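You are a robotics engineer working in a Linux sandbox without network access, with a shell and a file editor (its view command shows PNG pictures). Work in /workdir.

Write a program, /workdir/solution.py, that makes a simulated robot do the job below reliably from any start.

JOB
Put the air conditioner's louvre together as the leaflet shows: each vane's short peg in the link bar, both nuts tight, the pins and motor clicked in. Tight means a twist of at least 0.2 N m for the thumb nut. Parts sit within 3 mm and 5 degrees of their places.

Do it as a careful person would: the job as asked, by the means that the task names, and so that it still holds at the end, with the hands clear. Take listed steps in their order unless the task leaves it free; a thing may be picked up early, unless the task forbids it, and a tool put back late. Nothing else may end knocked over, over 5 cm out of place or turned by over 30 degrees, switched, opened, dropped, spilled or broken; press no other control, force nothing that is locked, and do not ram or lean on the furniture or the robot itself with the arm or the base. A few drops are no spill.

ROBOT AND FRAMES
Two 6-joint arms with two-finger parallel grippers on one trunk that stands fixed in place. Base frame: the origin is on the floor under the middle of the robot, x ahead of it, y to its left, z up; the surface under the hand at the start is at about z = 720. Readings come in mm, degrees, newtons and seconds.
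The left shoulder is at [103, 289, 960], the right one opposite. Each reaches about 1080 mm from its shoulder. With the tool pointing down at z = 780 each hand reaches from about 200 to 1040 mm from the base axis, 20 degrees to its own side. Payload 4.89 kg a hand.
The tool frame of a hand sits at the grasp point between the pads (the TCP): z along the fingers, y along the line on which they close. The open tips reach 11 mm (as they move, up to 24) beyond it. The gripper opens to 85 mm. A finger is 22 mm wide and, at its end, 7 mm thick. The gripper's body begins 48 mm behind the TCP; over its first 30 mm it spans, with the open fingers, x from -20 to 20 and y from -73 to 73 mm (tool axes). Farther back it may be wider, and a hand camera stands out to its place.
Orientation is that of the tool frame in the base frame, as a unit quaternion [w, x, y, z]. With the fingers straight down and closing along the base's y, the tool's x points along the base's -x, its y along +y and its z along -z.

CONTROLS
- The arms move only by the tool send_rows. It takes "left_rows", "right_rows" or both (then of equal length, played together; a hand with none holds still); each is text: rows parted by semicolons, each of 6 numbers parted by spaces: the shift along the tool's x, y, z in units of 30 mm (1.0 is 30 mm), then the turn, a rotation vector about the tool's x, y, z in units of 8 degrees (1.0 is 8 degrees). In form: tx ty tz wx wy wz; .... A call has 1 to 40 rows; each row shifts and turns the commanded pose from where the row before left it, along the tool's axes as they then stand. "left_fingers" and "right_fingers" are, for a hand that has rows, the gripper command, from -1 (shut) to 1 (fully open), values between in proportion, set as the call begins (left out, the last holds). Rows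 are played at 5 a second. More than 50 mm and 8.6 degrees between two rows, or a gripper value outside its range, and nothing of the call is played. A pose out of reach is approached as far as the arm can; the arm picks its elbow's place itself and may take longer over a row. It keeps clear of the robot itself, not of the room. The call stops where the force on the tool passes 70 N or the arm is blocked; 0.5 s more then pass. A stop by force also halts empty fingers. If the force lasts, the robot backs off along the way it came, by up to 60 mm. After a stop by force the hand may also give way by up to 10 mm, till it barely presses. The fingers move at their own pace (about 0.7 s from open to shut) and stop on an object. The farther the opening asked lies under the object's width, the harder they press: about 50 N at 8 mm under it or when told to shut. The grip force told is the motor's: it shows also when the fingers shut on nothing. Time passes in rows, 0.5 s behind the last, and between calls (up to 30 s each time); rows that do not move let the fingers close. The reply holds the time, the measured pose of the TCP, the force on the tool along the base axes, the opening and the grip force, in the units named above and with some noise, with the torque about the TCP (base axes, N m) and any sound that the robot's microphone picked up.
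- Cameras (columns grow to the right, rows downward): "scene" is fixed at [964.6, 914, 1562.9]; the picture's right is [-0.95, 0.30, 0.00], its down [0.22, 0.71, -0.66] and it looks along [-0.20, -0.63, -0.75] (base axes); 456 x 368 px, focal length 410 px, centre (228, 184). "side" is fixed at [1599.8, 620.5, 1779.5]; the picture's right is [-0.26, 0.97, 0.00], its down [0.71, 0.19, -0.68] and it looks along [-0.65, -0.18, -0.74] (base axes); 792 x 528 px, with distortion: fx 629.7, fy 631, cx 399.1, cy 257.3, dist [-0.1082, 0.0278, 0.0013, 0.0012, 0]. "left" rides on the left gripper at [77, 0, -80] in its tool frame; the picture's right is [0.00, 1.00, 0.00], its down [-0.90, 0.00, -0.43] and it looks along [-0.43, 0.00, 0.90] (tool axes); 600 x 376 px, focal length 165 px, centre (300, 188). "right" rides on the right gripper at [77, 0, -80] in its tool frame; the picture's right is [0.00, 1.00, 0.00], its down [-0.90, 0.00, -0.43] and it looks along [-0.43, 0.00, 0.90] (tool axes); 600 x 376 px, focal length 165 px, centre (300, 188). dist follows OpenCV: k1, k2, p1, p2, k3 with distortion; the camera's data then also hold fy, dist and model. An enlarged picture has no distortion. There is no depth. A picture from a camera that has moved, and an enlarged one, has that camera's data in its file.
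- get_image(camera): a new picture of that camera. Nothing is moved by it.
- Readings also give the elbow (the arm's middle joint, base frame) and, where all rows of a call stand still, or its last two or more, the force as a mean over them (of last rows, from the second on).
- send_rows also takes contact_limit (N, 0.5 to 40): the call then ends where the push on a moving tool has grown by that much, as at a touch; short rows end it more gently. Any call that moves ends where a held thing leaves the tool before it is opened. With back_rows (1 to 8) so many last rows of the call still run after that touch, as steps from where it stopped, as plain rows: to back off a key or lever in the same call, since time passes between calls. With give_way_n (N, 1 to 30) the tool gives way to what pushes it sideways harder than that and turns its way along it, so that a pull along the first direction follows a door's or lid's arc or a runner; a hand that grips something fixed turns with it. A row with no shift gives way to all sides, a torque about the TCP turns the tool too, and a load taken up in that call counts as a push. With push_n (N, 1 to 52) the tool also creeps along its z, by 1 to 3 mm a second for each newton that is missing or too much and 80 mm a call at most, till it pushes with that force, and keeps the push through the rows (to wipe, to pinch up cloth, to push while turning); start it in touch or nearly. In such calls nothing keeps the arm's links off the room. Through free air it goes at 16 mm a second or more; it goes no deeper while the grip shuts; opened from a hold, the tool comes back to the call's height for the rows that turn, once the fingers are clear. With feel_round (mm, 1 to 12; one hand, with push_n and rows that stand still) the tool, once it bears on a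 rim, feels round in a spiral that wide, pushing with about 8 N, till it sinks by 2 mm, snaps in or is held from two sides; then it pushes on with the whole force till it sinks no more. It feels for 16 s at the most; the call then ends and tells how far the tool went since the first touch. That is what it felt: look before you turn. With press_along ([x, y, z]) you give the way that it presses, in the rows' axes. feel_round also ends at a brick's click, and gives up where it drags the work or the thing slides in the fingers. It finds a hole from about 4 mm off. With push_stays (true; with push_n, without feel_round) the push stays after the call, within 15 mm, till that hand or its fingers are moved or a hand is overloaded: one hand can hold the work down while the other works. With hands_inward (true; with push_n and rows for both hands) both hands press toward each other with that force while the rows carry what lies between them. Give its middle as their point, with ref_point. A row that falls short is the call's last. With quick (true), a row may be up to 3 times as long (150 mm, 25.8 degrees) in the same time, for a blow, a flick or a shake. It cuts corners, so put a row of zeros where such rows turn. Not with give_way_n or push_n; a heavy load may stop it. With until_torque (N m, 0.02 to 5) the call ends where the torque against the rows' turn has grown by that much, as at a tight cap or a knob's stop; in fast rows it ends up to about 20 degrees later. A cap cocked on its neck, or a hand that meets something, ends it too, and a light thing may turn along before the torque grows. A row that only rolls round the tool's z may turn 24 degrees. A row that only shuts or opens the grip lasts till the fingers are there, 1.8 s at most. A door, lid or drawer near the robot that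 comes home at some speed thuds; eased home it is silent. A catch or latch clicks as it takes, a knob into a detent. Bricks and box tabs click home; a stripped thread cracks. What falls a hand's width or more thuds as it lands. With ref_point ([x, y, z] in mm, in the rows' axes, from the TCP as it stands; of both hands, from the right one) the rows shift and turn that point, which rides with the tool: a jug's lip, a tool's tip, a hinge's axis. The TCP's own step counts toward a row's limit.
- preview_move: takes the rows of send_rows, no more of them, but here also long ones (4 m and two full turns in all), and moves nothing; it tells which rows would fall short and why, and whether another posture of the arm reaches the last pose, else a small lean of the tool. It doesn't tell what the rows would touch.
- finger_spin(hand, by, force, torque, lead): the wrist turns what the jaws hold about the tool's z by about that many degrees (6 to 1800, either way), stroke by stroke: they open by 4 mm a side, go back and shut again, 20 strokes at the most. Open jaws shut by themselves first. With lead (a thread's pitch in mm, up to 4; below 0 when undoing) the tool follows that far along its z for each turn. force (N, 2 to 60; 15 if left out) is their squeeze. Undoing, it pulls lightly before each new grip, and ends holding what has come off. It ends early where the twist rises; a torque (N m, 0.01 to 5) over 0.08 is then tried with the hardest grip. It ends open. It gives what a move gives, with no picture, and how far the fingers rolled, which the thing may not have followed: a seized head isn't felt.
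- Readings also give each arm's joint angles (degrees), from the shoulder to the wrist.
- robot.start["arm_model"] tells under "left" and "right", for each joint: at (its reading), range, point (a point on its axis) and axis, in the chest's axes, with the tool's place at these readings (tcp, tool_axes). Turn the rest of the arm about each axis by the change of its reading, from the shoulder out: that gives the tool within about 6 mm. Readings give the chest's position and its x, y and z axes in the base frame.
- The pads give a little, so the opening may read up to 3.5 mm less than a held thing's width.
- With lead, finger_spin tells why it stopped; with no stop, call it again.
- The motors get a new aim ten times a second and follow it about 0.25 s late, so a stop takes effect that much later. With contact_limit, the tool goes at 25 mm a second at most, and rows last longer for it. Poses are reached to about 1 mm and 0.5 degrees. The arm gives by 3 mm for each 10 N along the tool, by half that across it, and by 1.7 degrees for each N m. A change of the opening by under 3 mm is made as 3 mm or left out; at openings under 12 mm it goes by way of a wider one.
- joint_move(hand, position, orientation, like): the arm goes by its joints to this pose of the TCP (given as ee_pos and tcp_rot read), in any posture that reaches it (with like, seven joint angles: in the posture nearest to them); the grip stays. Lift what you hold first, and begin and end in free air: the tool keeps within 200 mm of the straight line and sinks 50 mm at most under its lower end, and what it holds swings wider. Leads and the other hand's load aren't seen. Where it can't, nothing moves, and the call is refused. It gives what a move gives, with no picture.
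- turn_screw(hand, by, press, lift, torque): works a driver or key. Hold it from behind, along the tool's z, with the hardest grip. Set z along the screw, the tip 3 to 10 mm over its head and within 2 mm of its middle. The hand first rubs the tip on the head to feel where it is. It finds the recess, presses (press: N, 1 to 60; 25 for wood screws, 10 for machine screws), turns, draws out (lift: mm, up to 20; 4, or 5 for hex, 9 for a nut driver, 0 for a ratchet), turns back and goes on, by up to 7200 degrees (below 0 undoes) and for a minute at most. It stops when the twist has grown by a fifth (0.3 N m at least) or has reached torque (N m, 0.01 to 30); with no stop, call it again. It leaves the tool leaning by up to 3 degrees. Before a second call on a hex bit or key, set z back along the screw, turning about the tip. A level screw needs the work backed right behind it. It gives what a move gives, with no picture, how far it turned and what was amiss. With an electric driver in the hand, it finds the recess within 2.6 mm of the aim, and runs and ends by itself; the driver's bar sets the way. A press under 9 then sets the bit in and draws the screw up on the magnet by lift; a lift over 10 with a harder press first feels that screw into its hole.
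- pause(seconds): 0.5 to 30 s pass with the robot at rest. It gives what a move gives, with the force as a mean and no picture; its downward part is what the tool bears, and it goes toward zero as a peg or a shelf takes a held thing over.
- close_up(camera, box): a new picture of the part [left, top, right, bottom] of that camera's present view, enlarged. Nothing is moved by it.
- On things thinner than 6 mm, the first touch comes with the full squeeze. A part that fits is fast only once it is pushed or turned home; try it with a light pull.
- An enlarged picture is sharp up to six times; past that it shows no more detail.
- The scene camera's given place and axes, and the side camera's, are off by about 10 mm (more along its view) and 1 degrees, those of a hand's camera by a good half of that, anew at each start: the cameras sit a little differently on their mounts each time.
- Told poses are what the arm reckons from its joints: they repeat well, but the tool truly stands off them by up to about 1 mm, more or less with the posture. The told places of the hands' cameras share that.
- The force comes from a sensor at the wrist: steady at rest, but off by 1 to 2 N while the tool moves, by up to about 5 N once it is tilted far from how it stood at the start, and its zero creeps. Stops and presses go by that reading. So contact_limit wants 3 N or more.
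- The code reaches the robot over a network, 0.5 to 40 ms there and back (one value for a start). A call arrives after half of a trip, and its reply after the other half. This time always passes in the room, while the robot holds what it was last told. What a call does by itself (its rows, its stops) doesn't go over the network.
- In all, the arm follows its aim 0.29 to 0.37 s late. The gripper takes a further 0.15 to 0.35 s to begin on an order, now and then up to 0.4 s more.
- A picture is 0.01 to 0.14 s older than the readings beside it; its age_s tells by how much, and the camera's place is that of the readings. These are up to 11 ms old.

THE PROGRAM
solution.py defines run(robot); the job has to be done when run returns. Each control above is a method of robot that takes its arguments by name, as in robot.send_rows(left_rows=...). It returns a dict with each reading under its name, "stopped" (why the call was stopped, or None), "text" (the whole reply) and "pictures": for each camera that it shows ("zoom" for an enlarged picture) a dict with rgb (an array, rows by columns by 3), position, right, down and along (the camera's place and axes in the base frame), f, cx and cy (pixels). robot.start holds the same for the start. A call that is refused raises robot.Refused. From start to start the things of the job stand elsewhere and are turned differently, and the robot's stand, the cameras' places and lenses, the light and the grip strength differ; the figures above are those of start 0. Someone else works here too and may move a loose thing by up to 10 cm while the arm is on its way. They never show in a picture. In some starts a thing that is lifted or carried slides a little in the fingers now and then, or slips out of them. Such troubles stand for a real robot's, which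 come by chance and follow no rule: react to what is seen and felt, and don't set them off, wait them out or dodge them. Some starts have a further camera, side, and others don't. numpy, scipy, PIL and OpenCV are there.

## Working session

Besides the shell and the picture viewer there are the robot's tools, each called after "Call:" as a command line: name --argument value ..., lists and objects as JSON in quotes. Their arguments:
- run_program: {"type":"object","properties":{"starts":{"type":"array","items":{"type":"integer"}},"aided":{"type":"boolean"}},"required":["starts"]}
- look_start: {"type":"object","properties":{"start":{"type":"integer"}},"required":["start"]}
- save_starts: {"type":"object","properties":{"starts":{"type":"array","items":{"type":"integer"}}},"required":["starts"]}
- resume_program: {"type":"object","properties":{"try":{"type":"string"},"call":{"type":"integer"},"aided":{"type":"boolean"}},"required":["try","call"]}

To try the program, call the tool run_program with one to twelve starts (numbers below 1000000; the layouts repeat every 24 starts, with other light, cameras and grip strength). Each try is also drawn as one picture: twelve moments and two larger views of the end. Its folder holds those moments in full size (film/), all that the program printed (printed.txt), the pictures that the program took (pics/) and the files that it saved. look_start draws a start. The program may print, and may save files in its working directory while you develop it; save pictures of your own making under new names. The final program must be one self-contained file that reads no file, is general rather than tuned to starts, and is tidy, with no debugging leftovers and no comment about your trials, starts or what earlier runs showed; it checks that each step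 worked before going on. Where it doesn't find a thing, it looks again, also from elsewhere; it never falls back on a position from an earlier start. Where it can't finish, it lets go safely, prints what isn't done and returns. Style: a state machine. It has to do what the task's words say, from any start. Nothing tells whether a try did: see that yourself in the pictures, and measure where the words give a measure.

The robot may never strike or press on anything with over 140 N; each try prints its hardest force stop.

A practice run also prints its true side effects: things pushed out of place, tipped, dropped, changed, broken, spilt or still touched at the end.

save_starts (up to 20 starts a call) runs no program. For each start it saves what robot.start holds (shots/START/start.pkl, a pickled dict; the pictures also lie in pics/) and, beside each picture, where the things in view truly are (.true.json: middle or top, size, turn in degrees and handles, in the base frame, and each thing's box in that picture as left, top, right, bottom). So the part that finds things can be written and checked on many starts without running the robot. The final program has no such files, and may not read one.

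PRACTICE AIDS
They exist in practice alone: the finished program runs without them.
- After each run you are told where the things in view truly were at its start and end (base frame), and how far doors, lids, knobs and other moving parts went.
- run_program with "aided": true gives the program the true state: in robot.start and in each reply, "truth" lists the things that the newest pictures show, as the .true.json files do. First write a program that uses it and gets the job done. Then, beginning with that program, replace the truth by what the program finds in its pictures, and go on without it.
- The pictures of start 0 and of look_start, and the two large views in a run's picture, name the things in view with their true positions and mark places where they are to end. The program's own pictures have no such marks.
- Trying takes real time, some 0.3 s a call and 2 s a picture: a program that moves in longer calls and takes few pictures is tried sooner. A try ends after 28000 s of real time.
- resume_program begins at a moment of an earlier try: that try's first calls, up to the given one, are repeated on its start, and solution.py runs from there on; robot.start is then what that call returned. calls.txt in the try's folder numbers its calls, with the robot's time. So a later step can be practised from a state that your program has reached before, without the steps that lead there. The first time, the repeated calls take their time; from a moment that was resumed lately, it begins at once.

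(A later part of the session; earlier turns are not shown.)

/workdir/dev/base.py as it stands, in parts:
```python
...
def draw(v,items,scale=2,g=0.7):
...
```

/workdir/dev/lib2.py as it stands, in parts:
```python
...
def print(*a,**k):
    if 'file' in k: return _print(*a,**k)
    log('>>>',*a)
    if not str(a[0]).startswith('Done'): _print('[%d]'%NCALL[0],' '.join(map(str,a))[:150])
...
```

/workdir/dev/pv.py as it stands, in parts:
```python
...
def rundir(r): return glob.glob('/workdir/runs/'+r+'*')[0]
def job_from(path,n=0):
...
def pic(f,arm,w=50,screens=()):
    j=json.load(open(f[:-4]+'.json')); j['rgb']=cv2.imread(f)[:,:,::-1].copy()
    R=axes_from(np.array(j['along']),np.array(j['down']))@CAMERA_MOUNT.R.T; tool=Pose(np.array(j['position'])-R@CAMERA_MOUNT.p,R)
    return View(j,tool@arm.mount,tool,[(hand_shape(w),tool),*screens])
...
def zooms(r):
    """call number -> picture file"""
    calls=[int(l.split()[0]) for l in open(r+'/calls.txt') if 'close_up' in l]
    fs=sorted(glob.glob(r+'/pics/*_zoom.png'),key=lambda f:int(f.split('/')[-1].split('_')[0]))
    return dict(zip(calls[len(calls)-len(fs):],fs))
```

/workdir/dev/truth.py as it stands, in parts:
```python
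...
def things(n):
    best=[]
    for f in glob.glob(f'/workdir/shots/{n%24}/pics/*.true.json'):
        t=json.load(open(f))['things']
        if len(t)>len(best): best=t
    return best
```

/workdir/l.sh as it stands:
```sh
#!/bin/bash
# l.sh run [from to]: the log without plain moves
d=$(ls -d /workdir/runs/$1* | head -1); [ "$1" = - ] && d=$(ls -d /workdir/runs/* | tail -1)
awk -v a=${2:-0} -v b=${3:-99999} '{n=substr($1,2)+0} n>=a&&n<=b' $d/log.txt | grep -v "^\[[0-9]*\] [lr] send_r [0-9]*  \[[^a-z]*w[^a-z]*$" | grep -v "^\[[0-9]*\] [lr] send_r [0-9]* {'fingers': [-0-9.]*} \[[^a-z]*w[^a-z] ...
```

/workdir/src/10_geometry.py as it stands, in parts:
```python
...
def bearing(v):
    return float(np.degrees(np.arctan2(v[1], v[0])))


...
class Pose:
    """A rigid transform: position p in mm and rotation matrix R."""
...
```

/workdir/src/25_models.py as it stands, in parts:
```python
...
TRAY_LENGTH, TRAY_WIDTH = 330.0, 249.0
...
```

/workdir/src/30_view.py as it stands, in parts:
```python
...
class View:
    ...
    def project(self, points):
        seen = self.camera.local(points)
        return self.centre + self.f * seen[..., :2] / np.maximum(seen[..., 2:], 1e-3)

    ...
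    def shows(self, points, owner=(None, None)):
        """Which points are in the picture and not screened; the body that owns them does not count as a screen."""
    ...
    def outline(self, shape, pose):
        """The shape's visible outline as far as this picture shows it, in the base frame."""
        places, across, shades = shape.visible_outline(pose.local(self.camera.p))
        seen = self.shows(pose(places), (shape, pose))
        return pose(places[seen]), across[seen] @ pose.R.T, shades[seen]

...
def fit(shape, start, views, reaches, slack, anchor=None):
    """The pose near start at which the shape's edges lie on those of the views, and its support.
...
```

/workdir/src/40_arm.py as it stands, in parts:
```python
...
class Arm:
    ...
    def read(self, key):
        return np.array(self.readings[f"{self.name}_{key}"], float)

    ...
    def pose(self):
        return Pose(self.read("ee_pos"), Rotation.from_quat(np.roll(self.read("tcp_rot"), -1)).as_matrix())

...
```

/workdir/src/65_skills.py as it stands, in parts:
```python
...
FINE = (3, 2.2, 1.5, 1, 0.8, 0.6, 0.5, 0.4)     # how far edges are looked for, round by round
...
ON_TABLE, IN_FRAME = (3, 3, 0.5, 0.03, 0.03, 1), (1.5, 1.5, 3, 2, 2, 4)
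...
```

View /workdir/v/a.png

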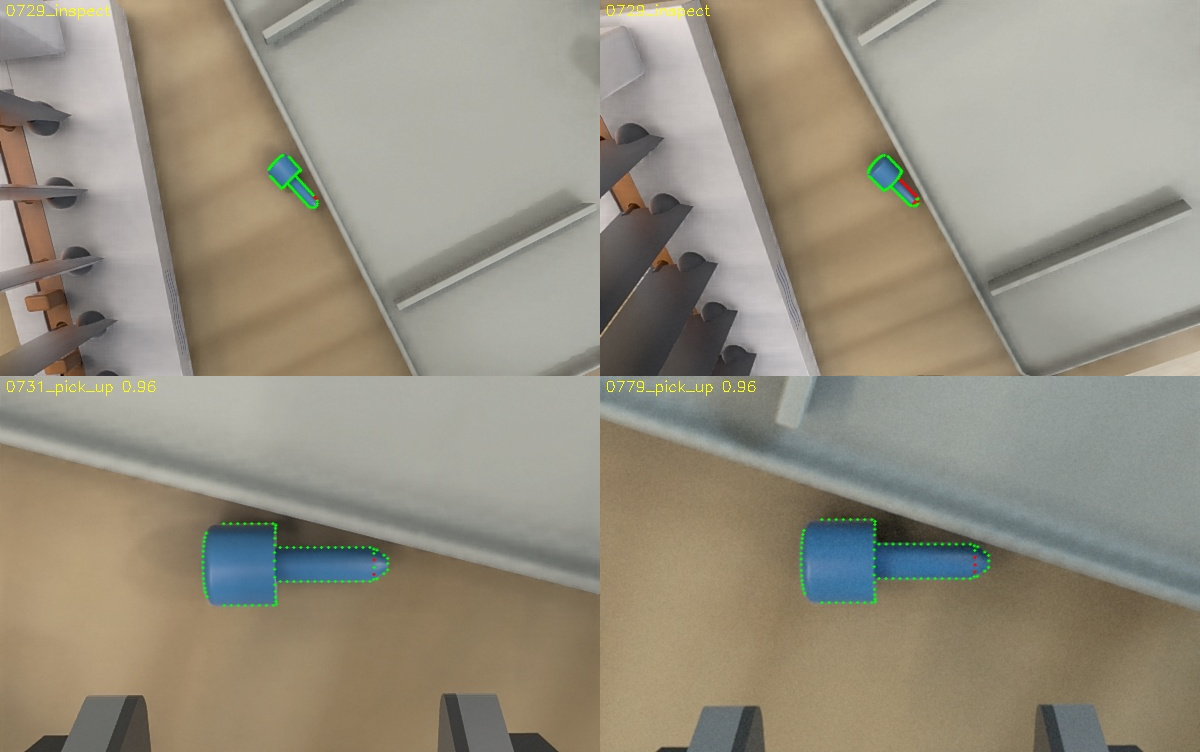

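```bash
cd /workdir; ls runs/021_start50/pics | tail -3; ls runs/021_start50/pics | wc -l; ls runs/021_start50/states | sort -n | tr '\n' ' ' | tail -c 300; cat dev/pv.py | head -40; cat dev/base.py; sed -n 1,40p dev/bench.py
```

```text
951_zoom.png
953_zoom.json
953_zoom.png
582
pkl 556.pkl 573.pkl 584.pkl 593.pkl 599.pkl 600.pkl 616.pkl 620.pkl 636.pkl 647.pkl 657.pkl 663.pkl 664.pkl 681.pkl 685.pkl 697.pkl 708.pkl 717.pkl 723.pkl 724.pkl 734.pkl 743.pkl 752.pkl 770.pkl 782.pkl 786.pkl 798.pkl 809.pkl 818.pkl 824.pkl 825.pkl 830.pkl 834.pkl 838.pkl 856.pkl 874.pkl 892.pkl # rebuild views and cells from a run's folder
exec(open('/workdir/dev/world.py').read())
KINDS={k.name:k for k in (PARTS_TRAY,VANE_TRAY)+PARTS}
def rundir(r): return glob.glob('/workdir/runs/'+r+'*')[0]
def job_from(path,n=0):
    j=Job(Mock(n)); c=j.cell; d=pickle.load(open(path,'rb')); K={**KINDS,'frame':frame_after(d['steps'])}; T=lambda L:[Thing(K[a],Pose(p,R),s) for a,p,R,s in L]
    c.frame=(T(d['frame'])+[None])[0]; c.trays=T(d['trays']); c.parts=T(d['parts']); c.steps_done=d['steps']; c.surveys=d['surveys']; c.frame_shift=d['shift']; c.tried=[Pose(*p) for p in d['tried']]
    if c.trays: c.surroundings[1:]=[(BACKGROUND,c.far_side())]
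    j.__dict__.update(d['job'])
    for a,(m,l,w) in zip(c.arms,d['arms']):
        a.mount=Pose(*m); a.asked=w; a.is_calibrated=True
        if l: a.load=KINDS[l[0]]; a.grasp=Grasp(GRIPS[a.load][l[1]],Pose(l[2],l[3]))
    return j
def pic(f,arm,w=50,screens=()):
    j=json.load(open(f[:-4]+'.json')); j['rgb']=cv2.imread(f)[:,:,::-1].copy()
    R=axes_from(np.array(j['along']),np.array(j['down']))@CAMERA_MOUNT.R.T; tool=Pose(np.array(j['position'])-R@CAMERA_MOUNT.p,R)
    return View(j,tool@arm.mount,tool,[(hand_shape(w),tool),*screens])
def show(T):
    for t in T: print('  ',t.kind.name,t.middle,'tilt %d'%angle_between(t.pose.z,EZ),'%.2f'%t.support)
def zooms(r):
    """call number -> picture file"""
    calls=[int(l.split()[0]) for l in open(r+'/calls.txt') if 'close_up' in l]
    fs=sorted(glob.glob(r+'/pics/*_zoom.png'),key=lambda f:int(f.split('/')[-1].split('_')[0]))
    return dict(zip(calls[len(calls)-len(fs):],fs))
import pickle,sys,glob,time,json
for f in sorted(glob.glob('/workdir/src/*.py')): exec(compile(open(f).read(),f,'exec'))
np.set_printoptions(precision=2,suppress=True,linewidth=170)
def told(p):
    U,_,Vt=np.linalg.svd(np.column_stack([p['right'],p['down'],p['along']])); return Pose(p['position'],U@Vt)
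def draw(v,items,scale=2,g=0.7):
    im=(255*(v.rgb[:,:,::-1]/255.)**g).astype(np.uint8); im=cv2.resize(im,None,fx=scale,fy=scale,interpolation=cv2.INTER_CUBIC)
    for shape,pose in items:
        m=v.match(shape,pose,0.5)
        for r in m:
            u=(v.project(r[:3])+0.5)*scale-0.5
            ok=r[8]>0.1 and abs(r[6])<0.35+0.8*r[7]
            cv2.circle(im,tuple(int(x) for x in np.round(u*8)),8,(0,255,0) if ok else (0,0,255),-1,cv2.LINE_AA,3)
    return im
sys.path.insert(0,'/workdir'); from montage import mont
def joint_fit(make,par,free,poses,obs,cal,reaches,fitcal=True,pose_slack=None,perview=0):
    """obs: list of (view, hand, told pose, [object keys]); make(par)->dict of shapes"""
    hands=sorted(cal); keys=sorted(poses); nf=len(free)
    pv=[np.zeros(6) for _ in obs]
    N=nf+6*len(hands)+6*len(keys)+(6*len(obs) if perview else 0)
    for reach in reaches:
        S=make(par); Sd=[make({**par,k:par[k]+0.01}) for k in free]
        JJ=[];MM=[]
        for oi,(v,h,t,ks) in enumerate(obs):
            v.camera=(t@cal[h]).nudged(pv[oi])
            for k in ks:
                sh=S[k.split('#')[0]]; m=v.match(sh,poses[k],reach)
                if not len(m): continue
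                J=np.zeros((len(m),N)); eye=poses[k].local(v.camera.p)
                P0=sum(sh.outline(eye)[:2]); idx=np.linalg.norm(poses[k].local(m[:,:3])[:,None]-P0,axis=2).argmin(1)
                for i,sd in enumerate(Sd):
                    P1=sum(sd[k.split('#')[0]].outline(eye)[:2])
                    if len(P1)==len(P0): J[:,i]=(((P1-P0)[idx]@poses[k].R.T)*m[:,3:6]).sum(1)/0.01
                o=nf+6*hands.index(h); J[:,o:o+6]=-twist_slopes(m,v.camera)
                if perview: o=nf+6*len(hands)+6*len(keys)+6*oi; J[:,o:o+6]=-twist_slopes(m,v.camera)
                o=nf+6*len(hands)+6*keys.index(k); J[:,o:o+6]=twist_slopes(m,poses[k])
                JJ.append(J);MM.append(m)
        J=np.vstack(JJ);M=np.vstack(MM)
        sg=[1.0]*nf+([10]*3+[.03]*3 if fitcal else [1e-4]*3+[1e-7]*3)*len(hands)+(pose_slack or [10]*3+[.1]*3)*len(keys)
        pull=np.zeros(N)
        if perview: sg+=[perview*.1]*3*len(obs)*2; sg=np.array(sg); sg[N-6*len(obs):]=np.tile([perview*.1]*3+[perview*1e-4]*3,len(obs)); pull[N-6*len(obs):]=-np.concatenate(pv)
        st,info=robust_step(J,M,reach,pull,np.diag(1/np.array(sg)**2))
        par={**par,**{k:par[k]+st[i] for i,k in enumerate(free)}}
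        for i,h in enumerate(hands): cal[h]=cal[h].nudged(st[nf+6*i:nf+6*i+6])
        for i,k in enumerate(keys): poses[k]=poses[k].nudged(st[nf+6*len(hands)+6*i:][:6])
        if perview:
            for i in range(len(obs)): pv[i]=pv[i]+st[nf+6*len(hands)+6*len(keys)+6*i:][:6]
    print('support',borne_out(M).mean(),'mad',np.median(np.abs(M[M[:,8]>.5,6])))
    sd=np.sqrt(np.diag(np.linalg.inv(info)))
    print({k:'%.2f+-%.2f'%(par[k],sd[i]) for i,k in enumerate(free)})
    for h in hands: tw=Pose().twist_to(cal[h]); print(h,tw[:3],np.degrees(tw[3:]))
    for k in keys: print(k,poses[k].p,Rotation.from_matrix(poses[k].R).as_euler('ZYX',degrees=True))
    if perview:
        for i in range(len(obs)): print(obs[i][1],pv[i][:3],np.degrees(pv[i][3:]))
    return par
def loadD(path):
    D=pickle.load(open(path,'rb'))
    for d in D:
        d['v']=View(d,Pose(*d['cam']),Pose(*d['tool']),[(hand_shape(round(d['w']*2)/2),Pose(*d['tool']))])
    return D
def tri(*obs):
    A=np.zeros((3,3));b=np.zeros(3)
    for v,px in obs:
        r=unit(v.rays(np.array(px,float))); M=np.eye(3)-np.outer(r,r); A+=M; b+=M@v.camera.p
    X=np.linalg.solve(A,b); return X
def dimfit(make,par,free,poses,views,reaches,perview=4,slack=None):
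    obs=[(v,'c',v.camera,ks) for v,ks in views]
    cams=[v.camera for v,_ in views]
    par=joint_fit(make,par,free,poses,obs,dict(c=Pose()),reaches,fitcal=False,perview=perview,pose_slack=slack)
    S=make(par); ims=[draw(v,[(S[k.split('#')[0]],poses[k]) for k in ks],1.5) for v,ks in views]
    for (v,_),c in zip(views,cams): v.camera=c
    return par,ims
def loadS(run):
    M=pickle.load(open('/workdir/dev/mounts.pkl','rb')); D=loadD(run+'/data.pkl')
    for d in D:
        if (run,d.get('hand')) in M: d['v'].camera=d['v'].tool@Pose(*M[run,d['hand']])
    return D
def bgr(v,g=.7): return (255*(np.clip(v.rgb[:,:,::-1],0,255)/255.)**g).astype(np.uint8)
exec(open('/workdir/dev/pv.py').read())
from multiprocessing import Pool
def sdir(n): return glob.glob('/workdir/runs/02[23]_start%d'%n)[0]
def sviews(n,k=0):
    fs=sorted(glob.glob(sdir(n)+'/survey_*.pkl'),key=lambda f:int(f.split('_')[-1][:-4])); return opened(loadD(fs[k])) if k<len(fs) else None
def iviews(n):
    return [(pickle.load(open(f.replace('in_','at_'),'rb')),opened(loadD(f))) for f in sorted(glob.glob(sdir(n)+'/in_*.pkl'),key=lambda f:int(f.split('_')[-1][:-4]))]
def true_frame(n):
    t=[x for x in things(n) if x['name']=='louvre frame'][0]; return Pose([*t['centre'][:2],744],turn(EZ,t['yaw']))
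def ferr(pose,n):
    t=true_frame(n); d=t.local(pose.p); return '%.0f,%.0f,%.0f'%(d[0],d[1],(bearing(pose.x)-bearing(t.x)+180)%360-180)
def opened(D):
    for d in D: d['v'].screens=[(hand_shape(85.),d['v'].tool)]
    return [d['v'] for d in D]
```

```bash
cd /workdir; cat > dev/t1.py <<'E'
exec(open('/workdir/dev/pv.py').read())
ims=[]
for r,st,c in (('021_start50',724,731),('021_start48',773,779),('021_start48',800,806),('021_start50',743,749)):
    R=rundir(r); j=job_from(R+'/states/%d.pkl'%st); Z=zooms(R); k=min(Z,key=lambda x:abs(x-c)); 
    v=pic(Z[k],j.cell.arms[0],38); t=j.cell.trays[0]
    tr=[x for x in things(int(r[-2:])) if 'tray' in x['name']]
    print(r,k,t.pose.p,bearing(t.pose.x),[(x['name'],x.get('centre'),x.get('yaw'),x.get('size')) for x in tr][:1])
    p,q=fit(t.kind.shape,t.pose,[v],FINE,ON_TABLE,Pose(v.camera.p*[1,1,0]+[0,0,720]))
    print(q,p.p-t.pose.p,len(v.outline(t.kind.shape,p)[0]))
    im=draw(v,[(t.kind.shape,t.pose)],1)
    for s in (1,):
        for z in (0,10):
          for ins in (0,3):
            h=np.array([TRAY_LENGTH/2-ins,TRAY_WIDTH/2-ins]); C=[[-h[0],-h[1],z],[h[0],-h[1],z],[h[0],h[1],z],[-h[0],h[1],z]]
            for a,b in zip(C,C[1:]+C[:1]):
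                P=t.pose(np.linspace(a,b,300)); P=P[v.shows(P)]
                for u in v.project(P): cv2.circle(im,tuple(int(x) for x in u),0,(255,0,255) if z else (0,255,255))
    ims.append(im)
cv2.imwrite('v/a.png',np.vstack([np.hstack(ims[:2]),np.hstack(ims[2:])]))
E
python3 dev/t1.py
```

```text
021_start50 731 [507.25 -36.06 720.  ] -45.21029246629895 []
0.49986028199704247 [-0.69  1.97  0.  ] 15
021_start48 779 [507.4  -35.39 720.  ] -44.91198774843858 []
0.8734342663025704 [0.92 0.79 0.01] 15
021_start48 806 [506.64 -35.9  720.  ] -44.84939295685576 []
0.6245059364878486 [ 0.82 -0.02  0.  ] 16
021_start50 749 [507.25 -36.06 720.  ] -45.21029246629895 []
0.6666666666666666 [1.29 1.28 0.06] 15
```

View /workdir/v/a.png

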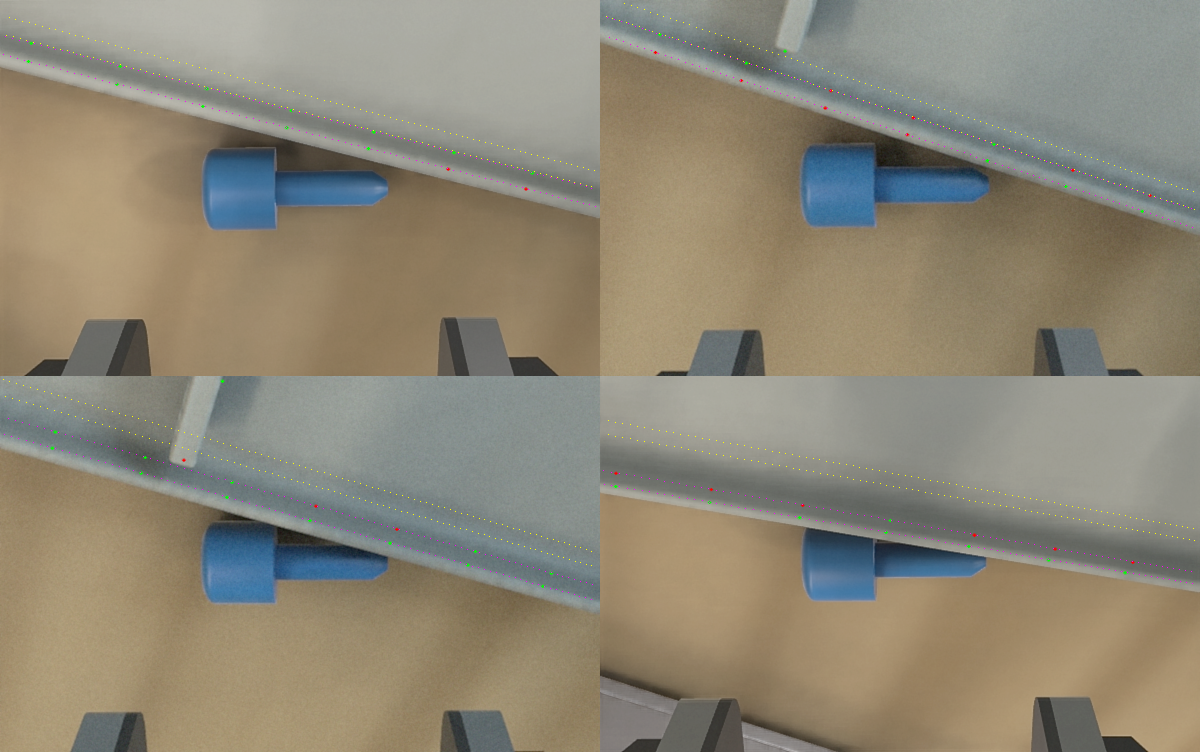

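```bash
cd /workdir; for r in 021_start48 021_start50 021_start60; do echo $r; grep -E "fit fitted (vane|link|top)" runs/$r/log.txt | sed 's/  */ /g' | cut -c1-110; done; grep -h "Setback" runs/021_start48/log.txt | cut -c1-120; grep -h "== plan" runs/021_start48/log.txt | awk '{printf "%s:%s ",$5,$6}'
```

```text
021_start48
[50] fit fitted link bar q0.95 d [-0.17 0.01 0.16] [-0.3 -0.05 0.24]
[94] fit fitted vane q0.92 d [ 0.28 -0.22 -1.01] [ 0.05 0.06 -0.41]
[140] fit fitted vane q0.93 d [-0.06 -0.21 -0.64] [-0.02 -0.09 -0.21]
[195] fit fitted vane q0.91 d [-0.02 -0.08 -0.67] [-0.1 -0.16 -0.51]
[240] fit fitted vane q0.92 d [ 0.25 -0.13 -0.75] [ 0.01 -0.12 -0.61]
[345] fit fitted vane q0.92 d [ 0. -0.08 -0.74] [-0.04 0.13 0.34]
[391] fit fitted vane q0.91 d [ 0.48 0.24 -0.54] [ 0.09 -0.12 3.79]
[444] fit fitted vane q0.94 d [ 0.46 -0.26 -0.13] [-0.17 -0.23 0.46]
[470] fit fitted top rail q0.91 d [ 0.78 0.15 -0.26] [0.1 0.25 0.23]
021_start50
[47] fit fitted link bar q0.96 d [-0.29 0.02 0.23] [-0.26 -0.03 0.02]
[94] fit fitted vane q0.93 d [ 0.14 -0.18 -0.04] [ 0.07 0.03 -1.03]
[138] fit fitted vane q0.93 d [0.14 0.34 0.22] [-0.62 -0.65 -0.81]
[182] fit fitted vane q0.94 d [-0.07 -0.1 0.11] [-0.19 -0.15 -0.73]
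[215] fit fitted vane q0.91 d [ 0.21 0.17 -0.59] [-0.17 0.71 -0.33]
[254] fit fitted vane q0.91 d [ 0.35 0.14 -0.64] [-0.16 0.61 -0.42]
[293] fit fitted vane q0.95 d [-0.24 -0.17 -0.37] [ 0.01 0.32 -0.47]
[327] fit fitted vane q0.94 d [-0.01 0.18 0. ] [-0.06 0.19 -0.79]
[350] fit fitted top rail q0.93 d [ 0.36 0.55 -0.3 ] [-0.15 -0.04 0.14]
021_start60
[48] fit fitted link bar q0.94 d [-0.71 0.08 0.14] [-0.46 0.12 0.02]
[92] fit fitted vane q0.90 d [-0.22 0.16 -0.14] [ 0.08 0.03 -0.3 ]
[136] fit fitted vane q0.92 d [ 0.26 0.07 -0.07] [ 0.16 0.39 -0.35]
[180] fit fitted vane q0.91 d [ 0.23 0. -0.06] [ 0.02 0.07 -0.59]
[224] fit fitted vane q0.92 d [ 0.43 0.12 -0.01] [-0.18 0.04 -0.45]
[268] fit fitted vane q0.91 d [0.11 0.15 0.1 ] [-0.25 0.4 -0.89]
[334] fit fitted vane q0.91 d [ 0.18 -0.25 -0.02] [-0.07 -0.18 0.45]
[397] fit fitted vane q0.91 d [-1.31 -0.13 0.24] [ 0.24 -0.51 2.96]
[427] fit fitted top rail q0.91 d [-0.22 -0.61 -0.3 ] [-0.12 0.38 -0.05]
[151] >>> Setback: the fingers did not get hold of the vane
[266] >>> Setback: the vane does not keep its place in the left hand
[283] >>> Setback: the vane does not keep its place in the left hand
[300] >>> Setback: the vane does not keep its place in the left hand
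[400] >>> Setback: the fingers did not get down to the vane
[448] >>> Setback: the top rail is not where it was seen
[773] >>> Setback: the fingers did not get hold of the pin
[782] >>> Setback: the fingers did not get down to the pin
[809] >>> Setback: the fingers did not get down to the pin
0:t30 1:t100 2:t192 3:t290 3:t317 4:t413 5:t508 5:t634 6:t708 7:t807 7:t824 8:t914 8:t918 9:t956 10:t1195 11:t1463 12:t1530 13:t1605 14:t1675 15:t1750 16:t1815 16:t1840 16:t1879 16:t1910 16:t1940 17:t2015 18:t2082 
```

```bash
cd /workdir; grep -h calibrated runs/02[123]_*/log.txt | awk '{print $3}' | sort -n | tr '\n' ' '; echo; W=170 ./l.sh 021_start60 270 300 | head -30; grep -h Setback runs/021_start{50,60}/log.txt | cut -c1-100 | head -50
```

```text
0.97 0.98 0.98 0.98 0.99 0.99 0.99 0.99 0.99 0.99 0.99 0.99 0.99 0.99 1.00 1.00 1.00 1.00 1.00 1.00 1.00 1.00 1.00 1.00 1.00 1.00 1.00 1.00 1.00 1.00 1.00 1.00 1.00 1.00 1.00 1.00 1.00 1.00 1.00 1.00 1.00 1.00 1.00 1.00 1.00 1.00 1.00 1.00 1.00 1.00 1.00 1.00 1.00 1.00 1.00 1.00 
[272] inspected [1080.08 381.54 734.57] vane 1074,381,742/98 q84; vane 1088,417,733/88 q68
[272] pick left grip2 slant 75 tips [5.8 2.7 -17.9] lean 34 open 20 cost 56 [1074.32 381.12 742.04] cpu 6.8
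[272] == take step 6 t598
[274] fit pick_up vane q0.88 d [-0.1 0.49 0.19] [-0.11 -0.45 -0.18]
[276] l send_r 10 {cl: 4.0} [1054.8 438.6 767.4] w20.0 F [0.8 0.9 0. ] 
[278] l send_r 5 {cl: 20} [1054.8 438.4 787.1] w6.7 F [0.8 1.1 -1.1] 
[280] fit locate_load vane q0.89 d [0.3 0.41 -0.36] [3.99 0.79 -1.16]
[280] == carry step 6 t620 left grip2 slant 74 tips [6. 2.2 -18.5]
[282] fit locate_load vane q0.86 d [-0.45 -0.03 0.49] [0.53 -0.27 -0.05]
[282] >>> Setback: the right arm has no clear way
[282] == recover step 6 t630 left grip2 slant 74 tips [5.7 2. -17.9]
[282] == carry step 6 t630 left grip2 slant 74 tips [5.7 2. -17.9]
[284] fit locate_load vane q0.87 d [-1.78 -0.03 2.2 ] [2.21 0.07 -0.54]
[284] >>> Setback: the right arm has no clear way
[284] == recover step 6 t634 left grip2 slant 74 tips [4.2 1.2 -15.6]
[284] == carry step 6 t634 left grip2 slant 74 tips [4.2 1.2 -15.6]
[286] fit locate_load vane q0.93 d [0.28 0.03 -0.26] [-0.03 -0.13 -0.01]
[286] >>> Setback: the right arm has no clear way
[286] == recover step 6 t637 left grip2 slant 74 tips [4.4 1.3 -15.9]
[286] == carry step 6 t637 left grip2 slant 74 tips [4.4 1.3 -15.9]
[288] l send_r 13 {cl: 4.0} [522. 6.2 750.8] w6.7 F [-0.4 0.7 1.6] 
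[290] == plan step 6 t655
[290] == choose step 6 t655
[294] inspected [466.47 32.94 736.22] vane 460,23,732/90 q90; pin 515,-32,731/89 q93; pin 516,-91,732/90 q81; pin 395,96,727/89 q93; pin 434,144,727/89 q90; motor 426,-8,
[294] pick left grip1 slant 89 tips [3.7 1.6 122.5] lean 0 open 28 cost 30 [460.57 23.11 732.82] cpu 2.5
[294] == take step 6 t659
[296] fit pick_up vane q0.90 d [0.09 0.01 0.03] [0.12 0.27 0.04]
[298] l send_r 10 {cl: 4.0} [406.4 71.2 755.3] w28.1 F [0.5 0.4 -0.3] 
[300] l send_r 4 {cl: 20} [405.5 70.9 774.9] w13.9 F [0. 0.1 -1.4] 
[501] >>> Setback: the right hand falls short
[734] >>> Setback: the fingers did not get down to the pin
[743] >>> Setback: the fingers did not get down to the pin
[752] >>> Setback: the fingers did not get down to the pin
[830] >>> Setback: no hand gets at the motor
[834] >>> Setback: no hand gets at the motor
[838] >>> Setback: no hand gets at the motor
[856] >>> Setback: the left arm has no clear way
[856] >>> Setback: the left arm has no clear way
[856] >>> Setback: the left arm has no clear way
[874] >>> Setback: the left arm has no clear way
[874] >>> Setback: the left arm has no clear way
[874] >>> Setback: the left arm has no clear way
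[892] >>> Setback: the left arm has no clear way
[892] >>> Setback: the left arm has no clear way
[282] >>> Setback: the right arm has no clear way
[284] >>> Setback: the right arm has no clear way
[286] >>> Setback: the right arm has no clear way
[348] >>> Setback: the vane is not where it was seen
[401] >>> Setback: the top rail is not where it was seen
[405] >>> Setback: the top rail is not where it was seen
[569] >>> Setback: the fingers did not get hold of the pin
```

```bash
cd /workdir; W=190 ./l.sh 021_start50 825 858 | head -24;  W=190 ./l.sh 021_start50 495 505 | head -20
```

```text
[825] fit frame frame q0.94 d [0.48 0.21 0. ] [-0.01 -0. -0.04]
[825] fit fitted pin q0.96 d [-0.29 -0.08 -0.2 ] [-0.82 -0.07 0. ]
[825] >>> Done: pin (17 of 18)
[825] == plan step 17 t2108
[825] == choose step 17 t2108
[830] inspected [1022.19 121.12 738.1 ] motor 1000,113,752/18 q52
[830] pick none cpu 0.9
[830] == make_room step 17 t2120
[830] pick none cpu 0.8
[830] >>> Setback: no hand gets at the motor
[830] == recover step 17 t2120
[830] == plan step 17 t2120
[830] == choose step 17 t2120
[834] inspected [1000.56 113.26 752.96] motor 985,114,732/11 q48
[834] pick none cpu 0.9
[834] == make_room step 17 t2128
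[834] pick none cpu 0.9
[834] >>> Setback: no hand gets at the motor
[834] == recover step 17 t2128
[834] == plan step 17 t2128
[834] == choose step 17 t2128
[838] inspected [985.98 114.07 732.03] motor 995,112,753/13 q58
[838] pick none cpu 0.9
[838] == make_room step 17 t2134
[496] fit locate_load pin q0.98 d [-0.04 0.02 0.05] [0.06 -0.09 0.04]
[496] fit frame frame q0.95 d [0.03 0.04 0.18] [-0.01 0. 0.01]
[498] fit locate_load pin q0.84 d [3.51 0.08 -3.28] [0.46 -29.95 0.24]
[498] fit frame frame q0.93 d [0.1 -0.17 -0.04] [-0.01 0. 0.02]
[501] >>> Setback: the right hand falls short
[501] == recover step 12 t1330 right grip0 slant 30 tips [-1.9 -0. -1.8]
[501] == carry step 12 t1330 right grip0 slant 30 tips [-1.9 -0. -1.8]
[501] == carry step 12 t1330 right grip0 slant 30 tips [-1.9 -0. -1.8]
[503] r send_r 13 {cl: 4.0} [553.1 60.2 764.7] w13.9 F [1.6 1.9 0.2] STOP row 12 touch; the comm 
[505] == plan step 12 t1344
[505] == choose step 12 t1344
```

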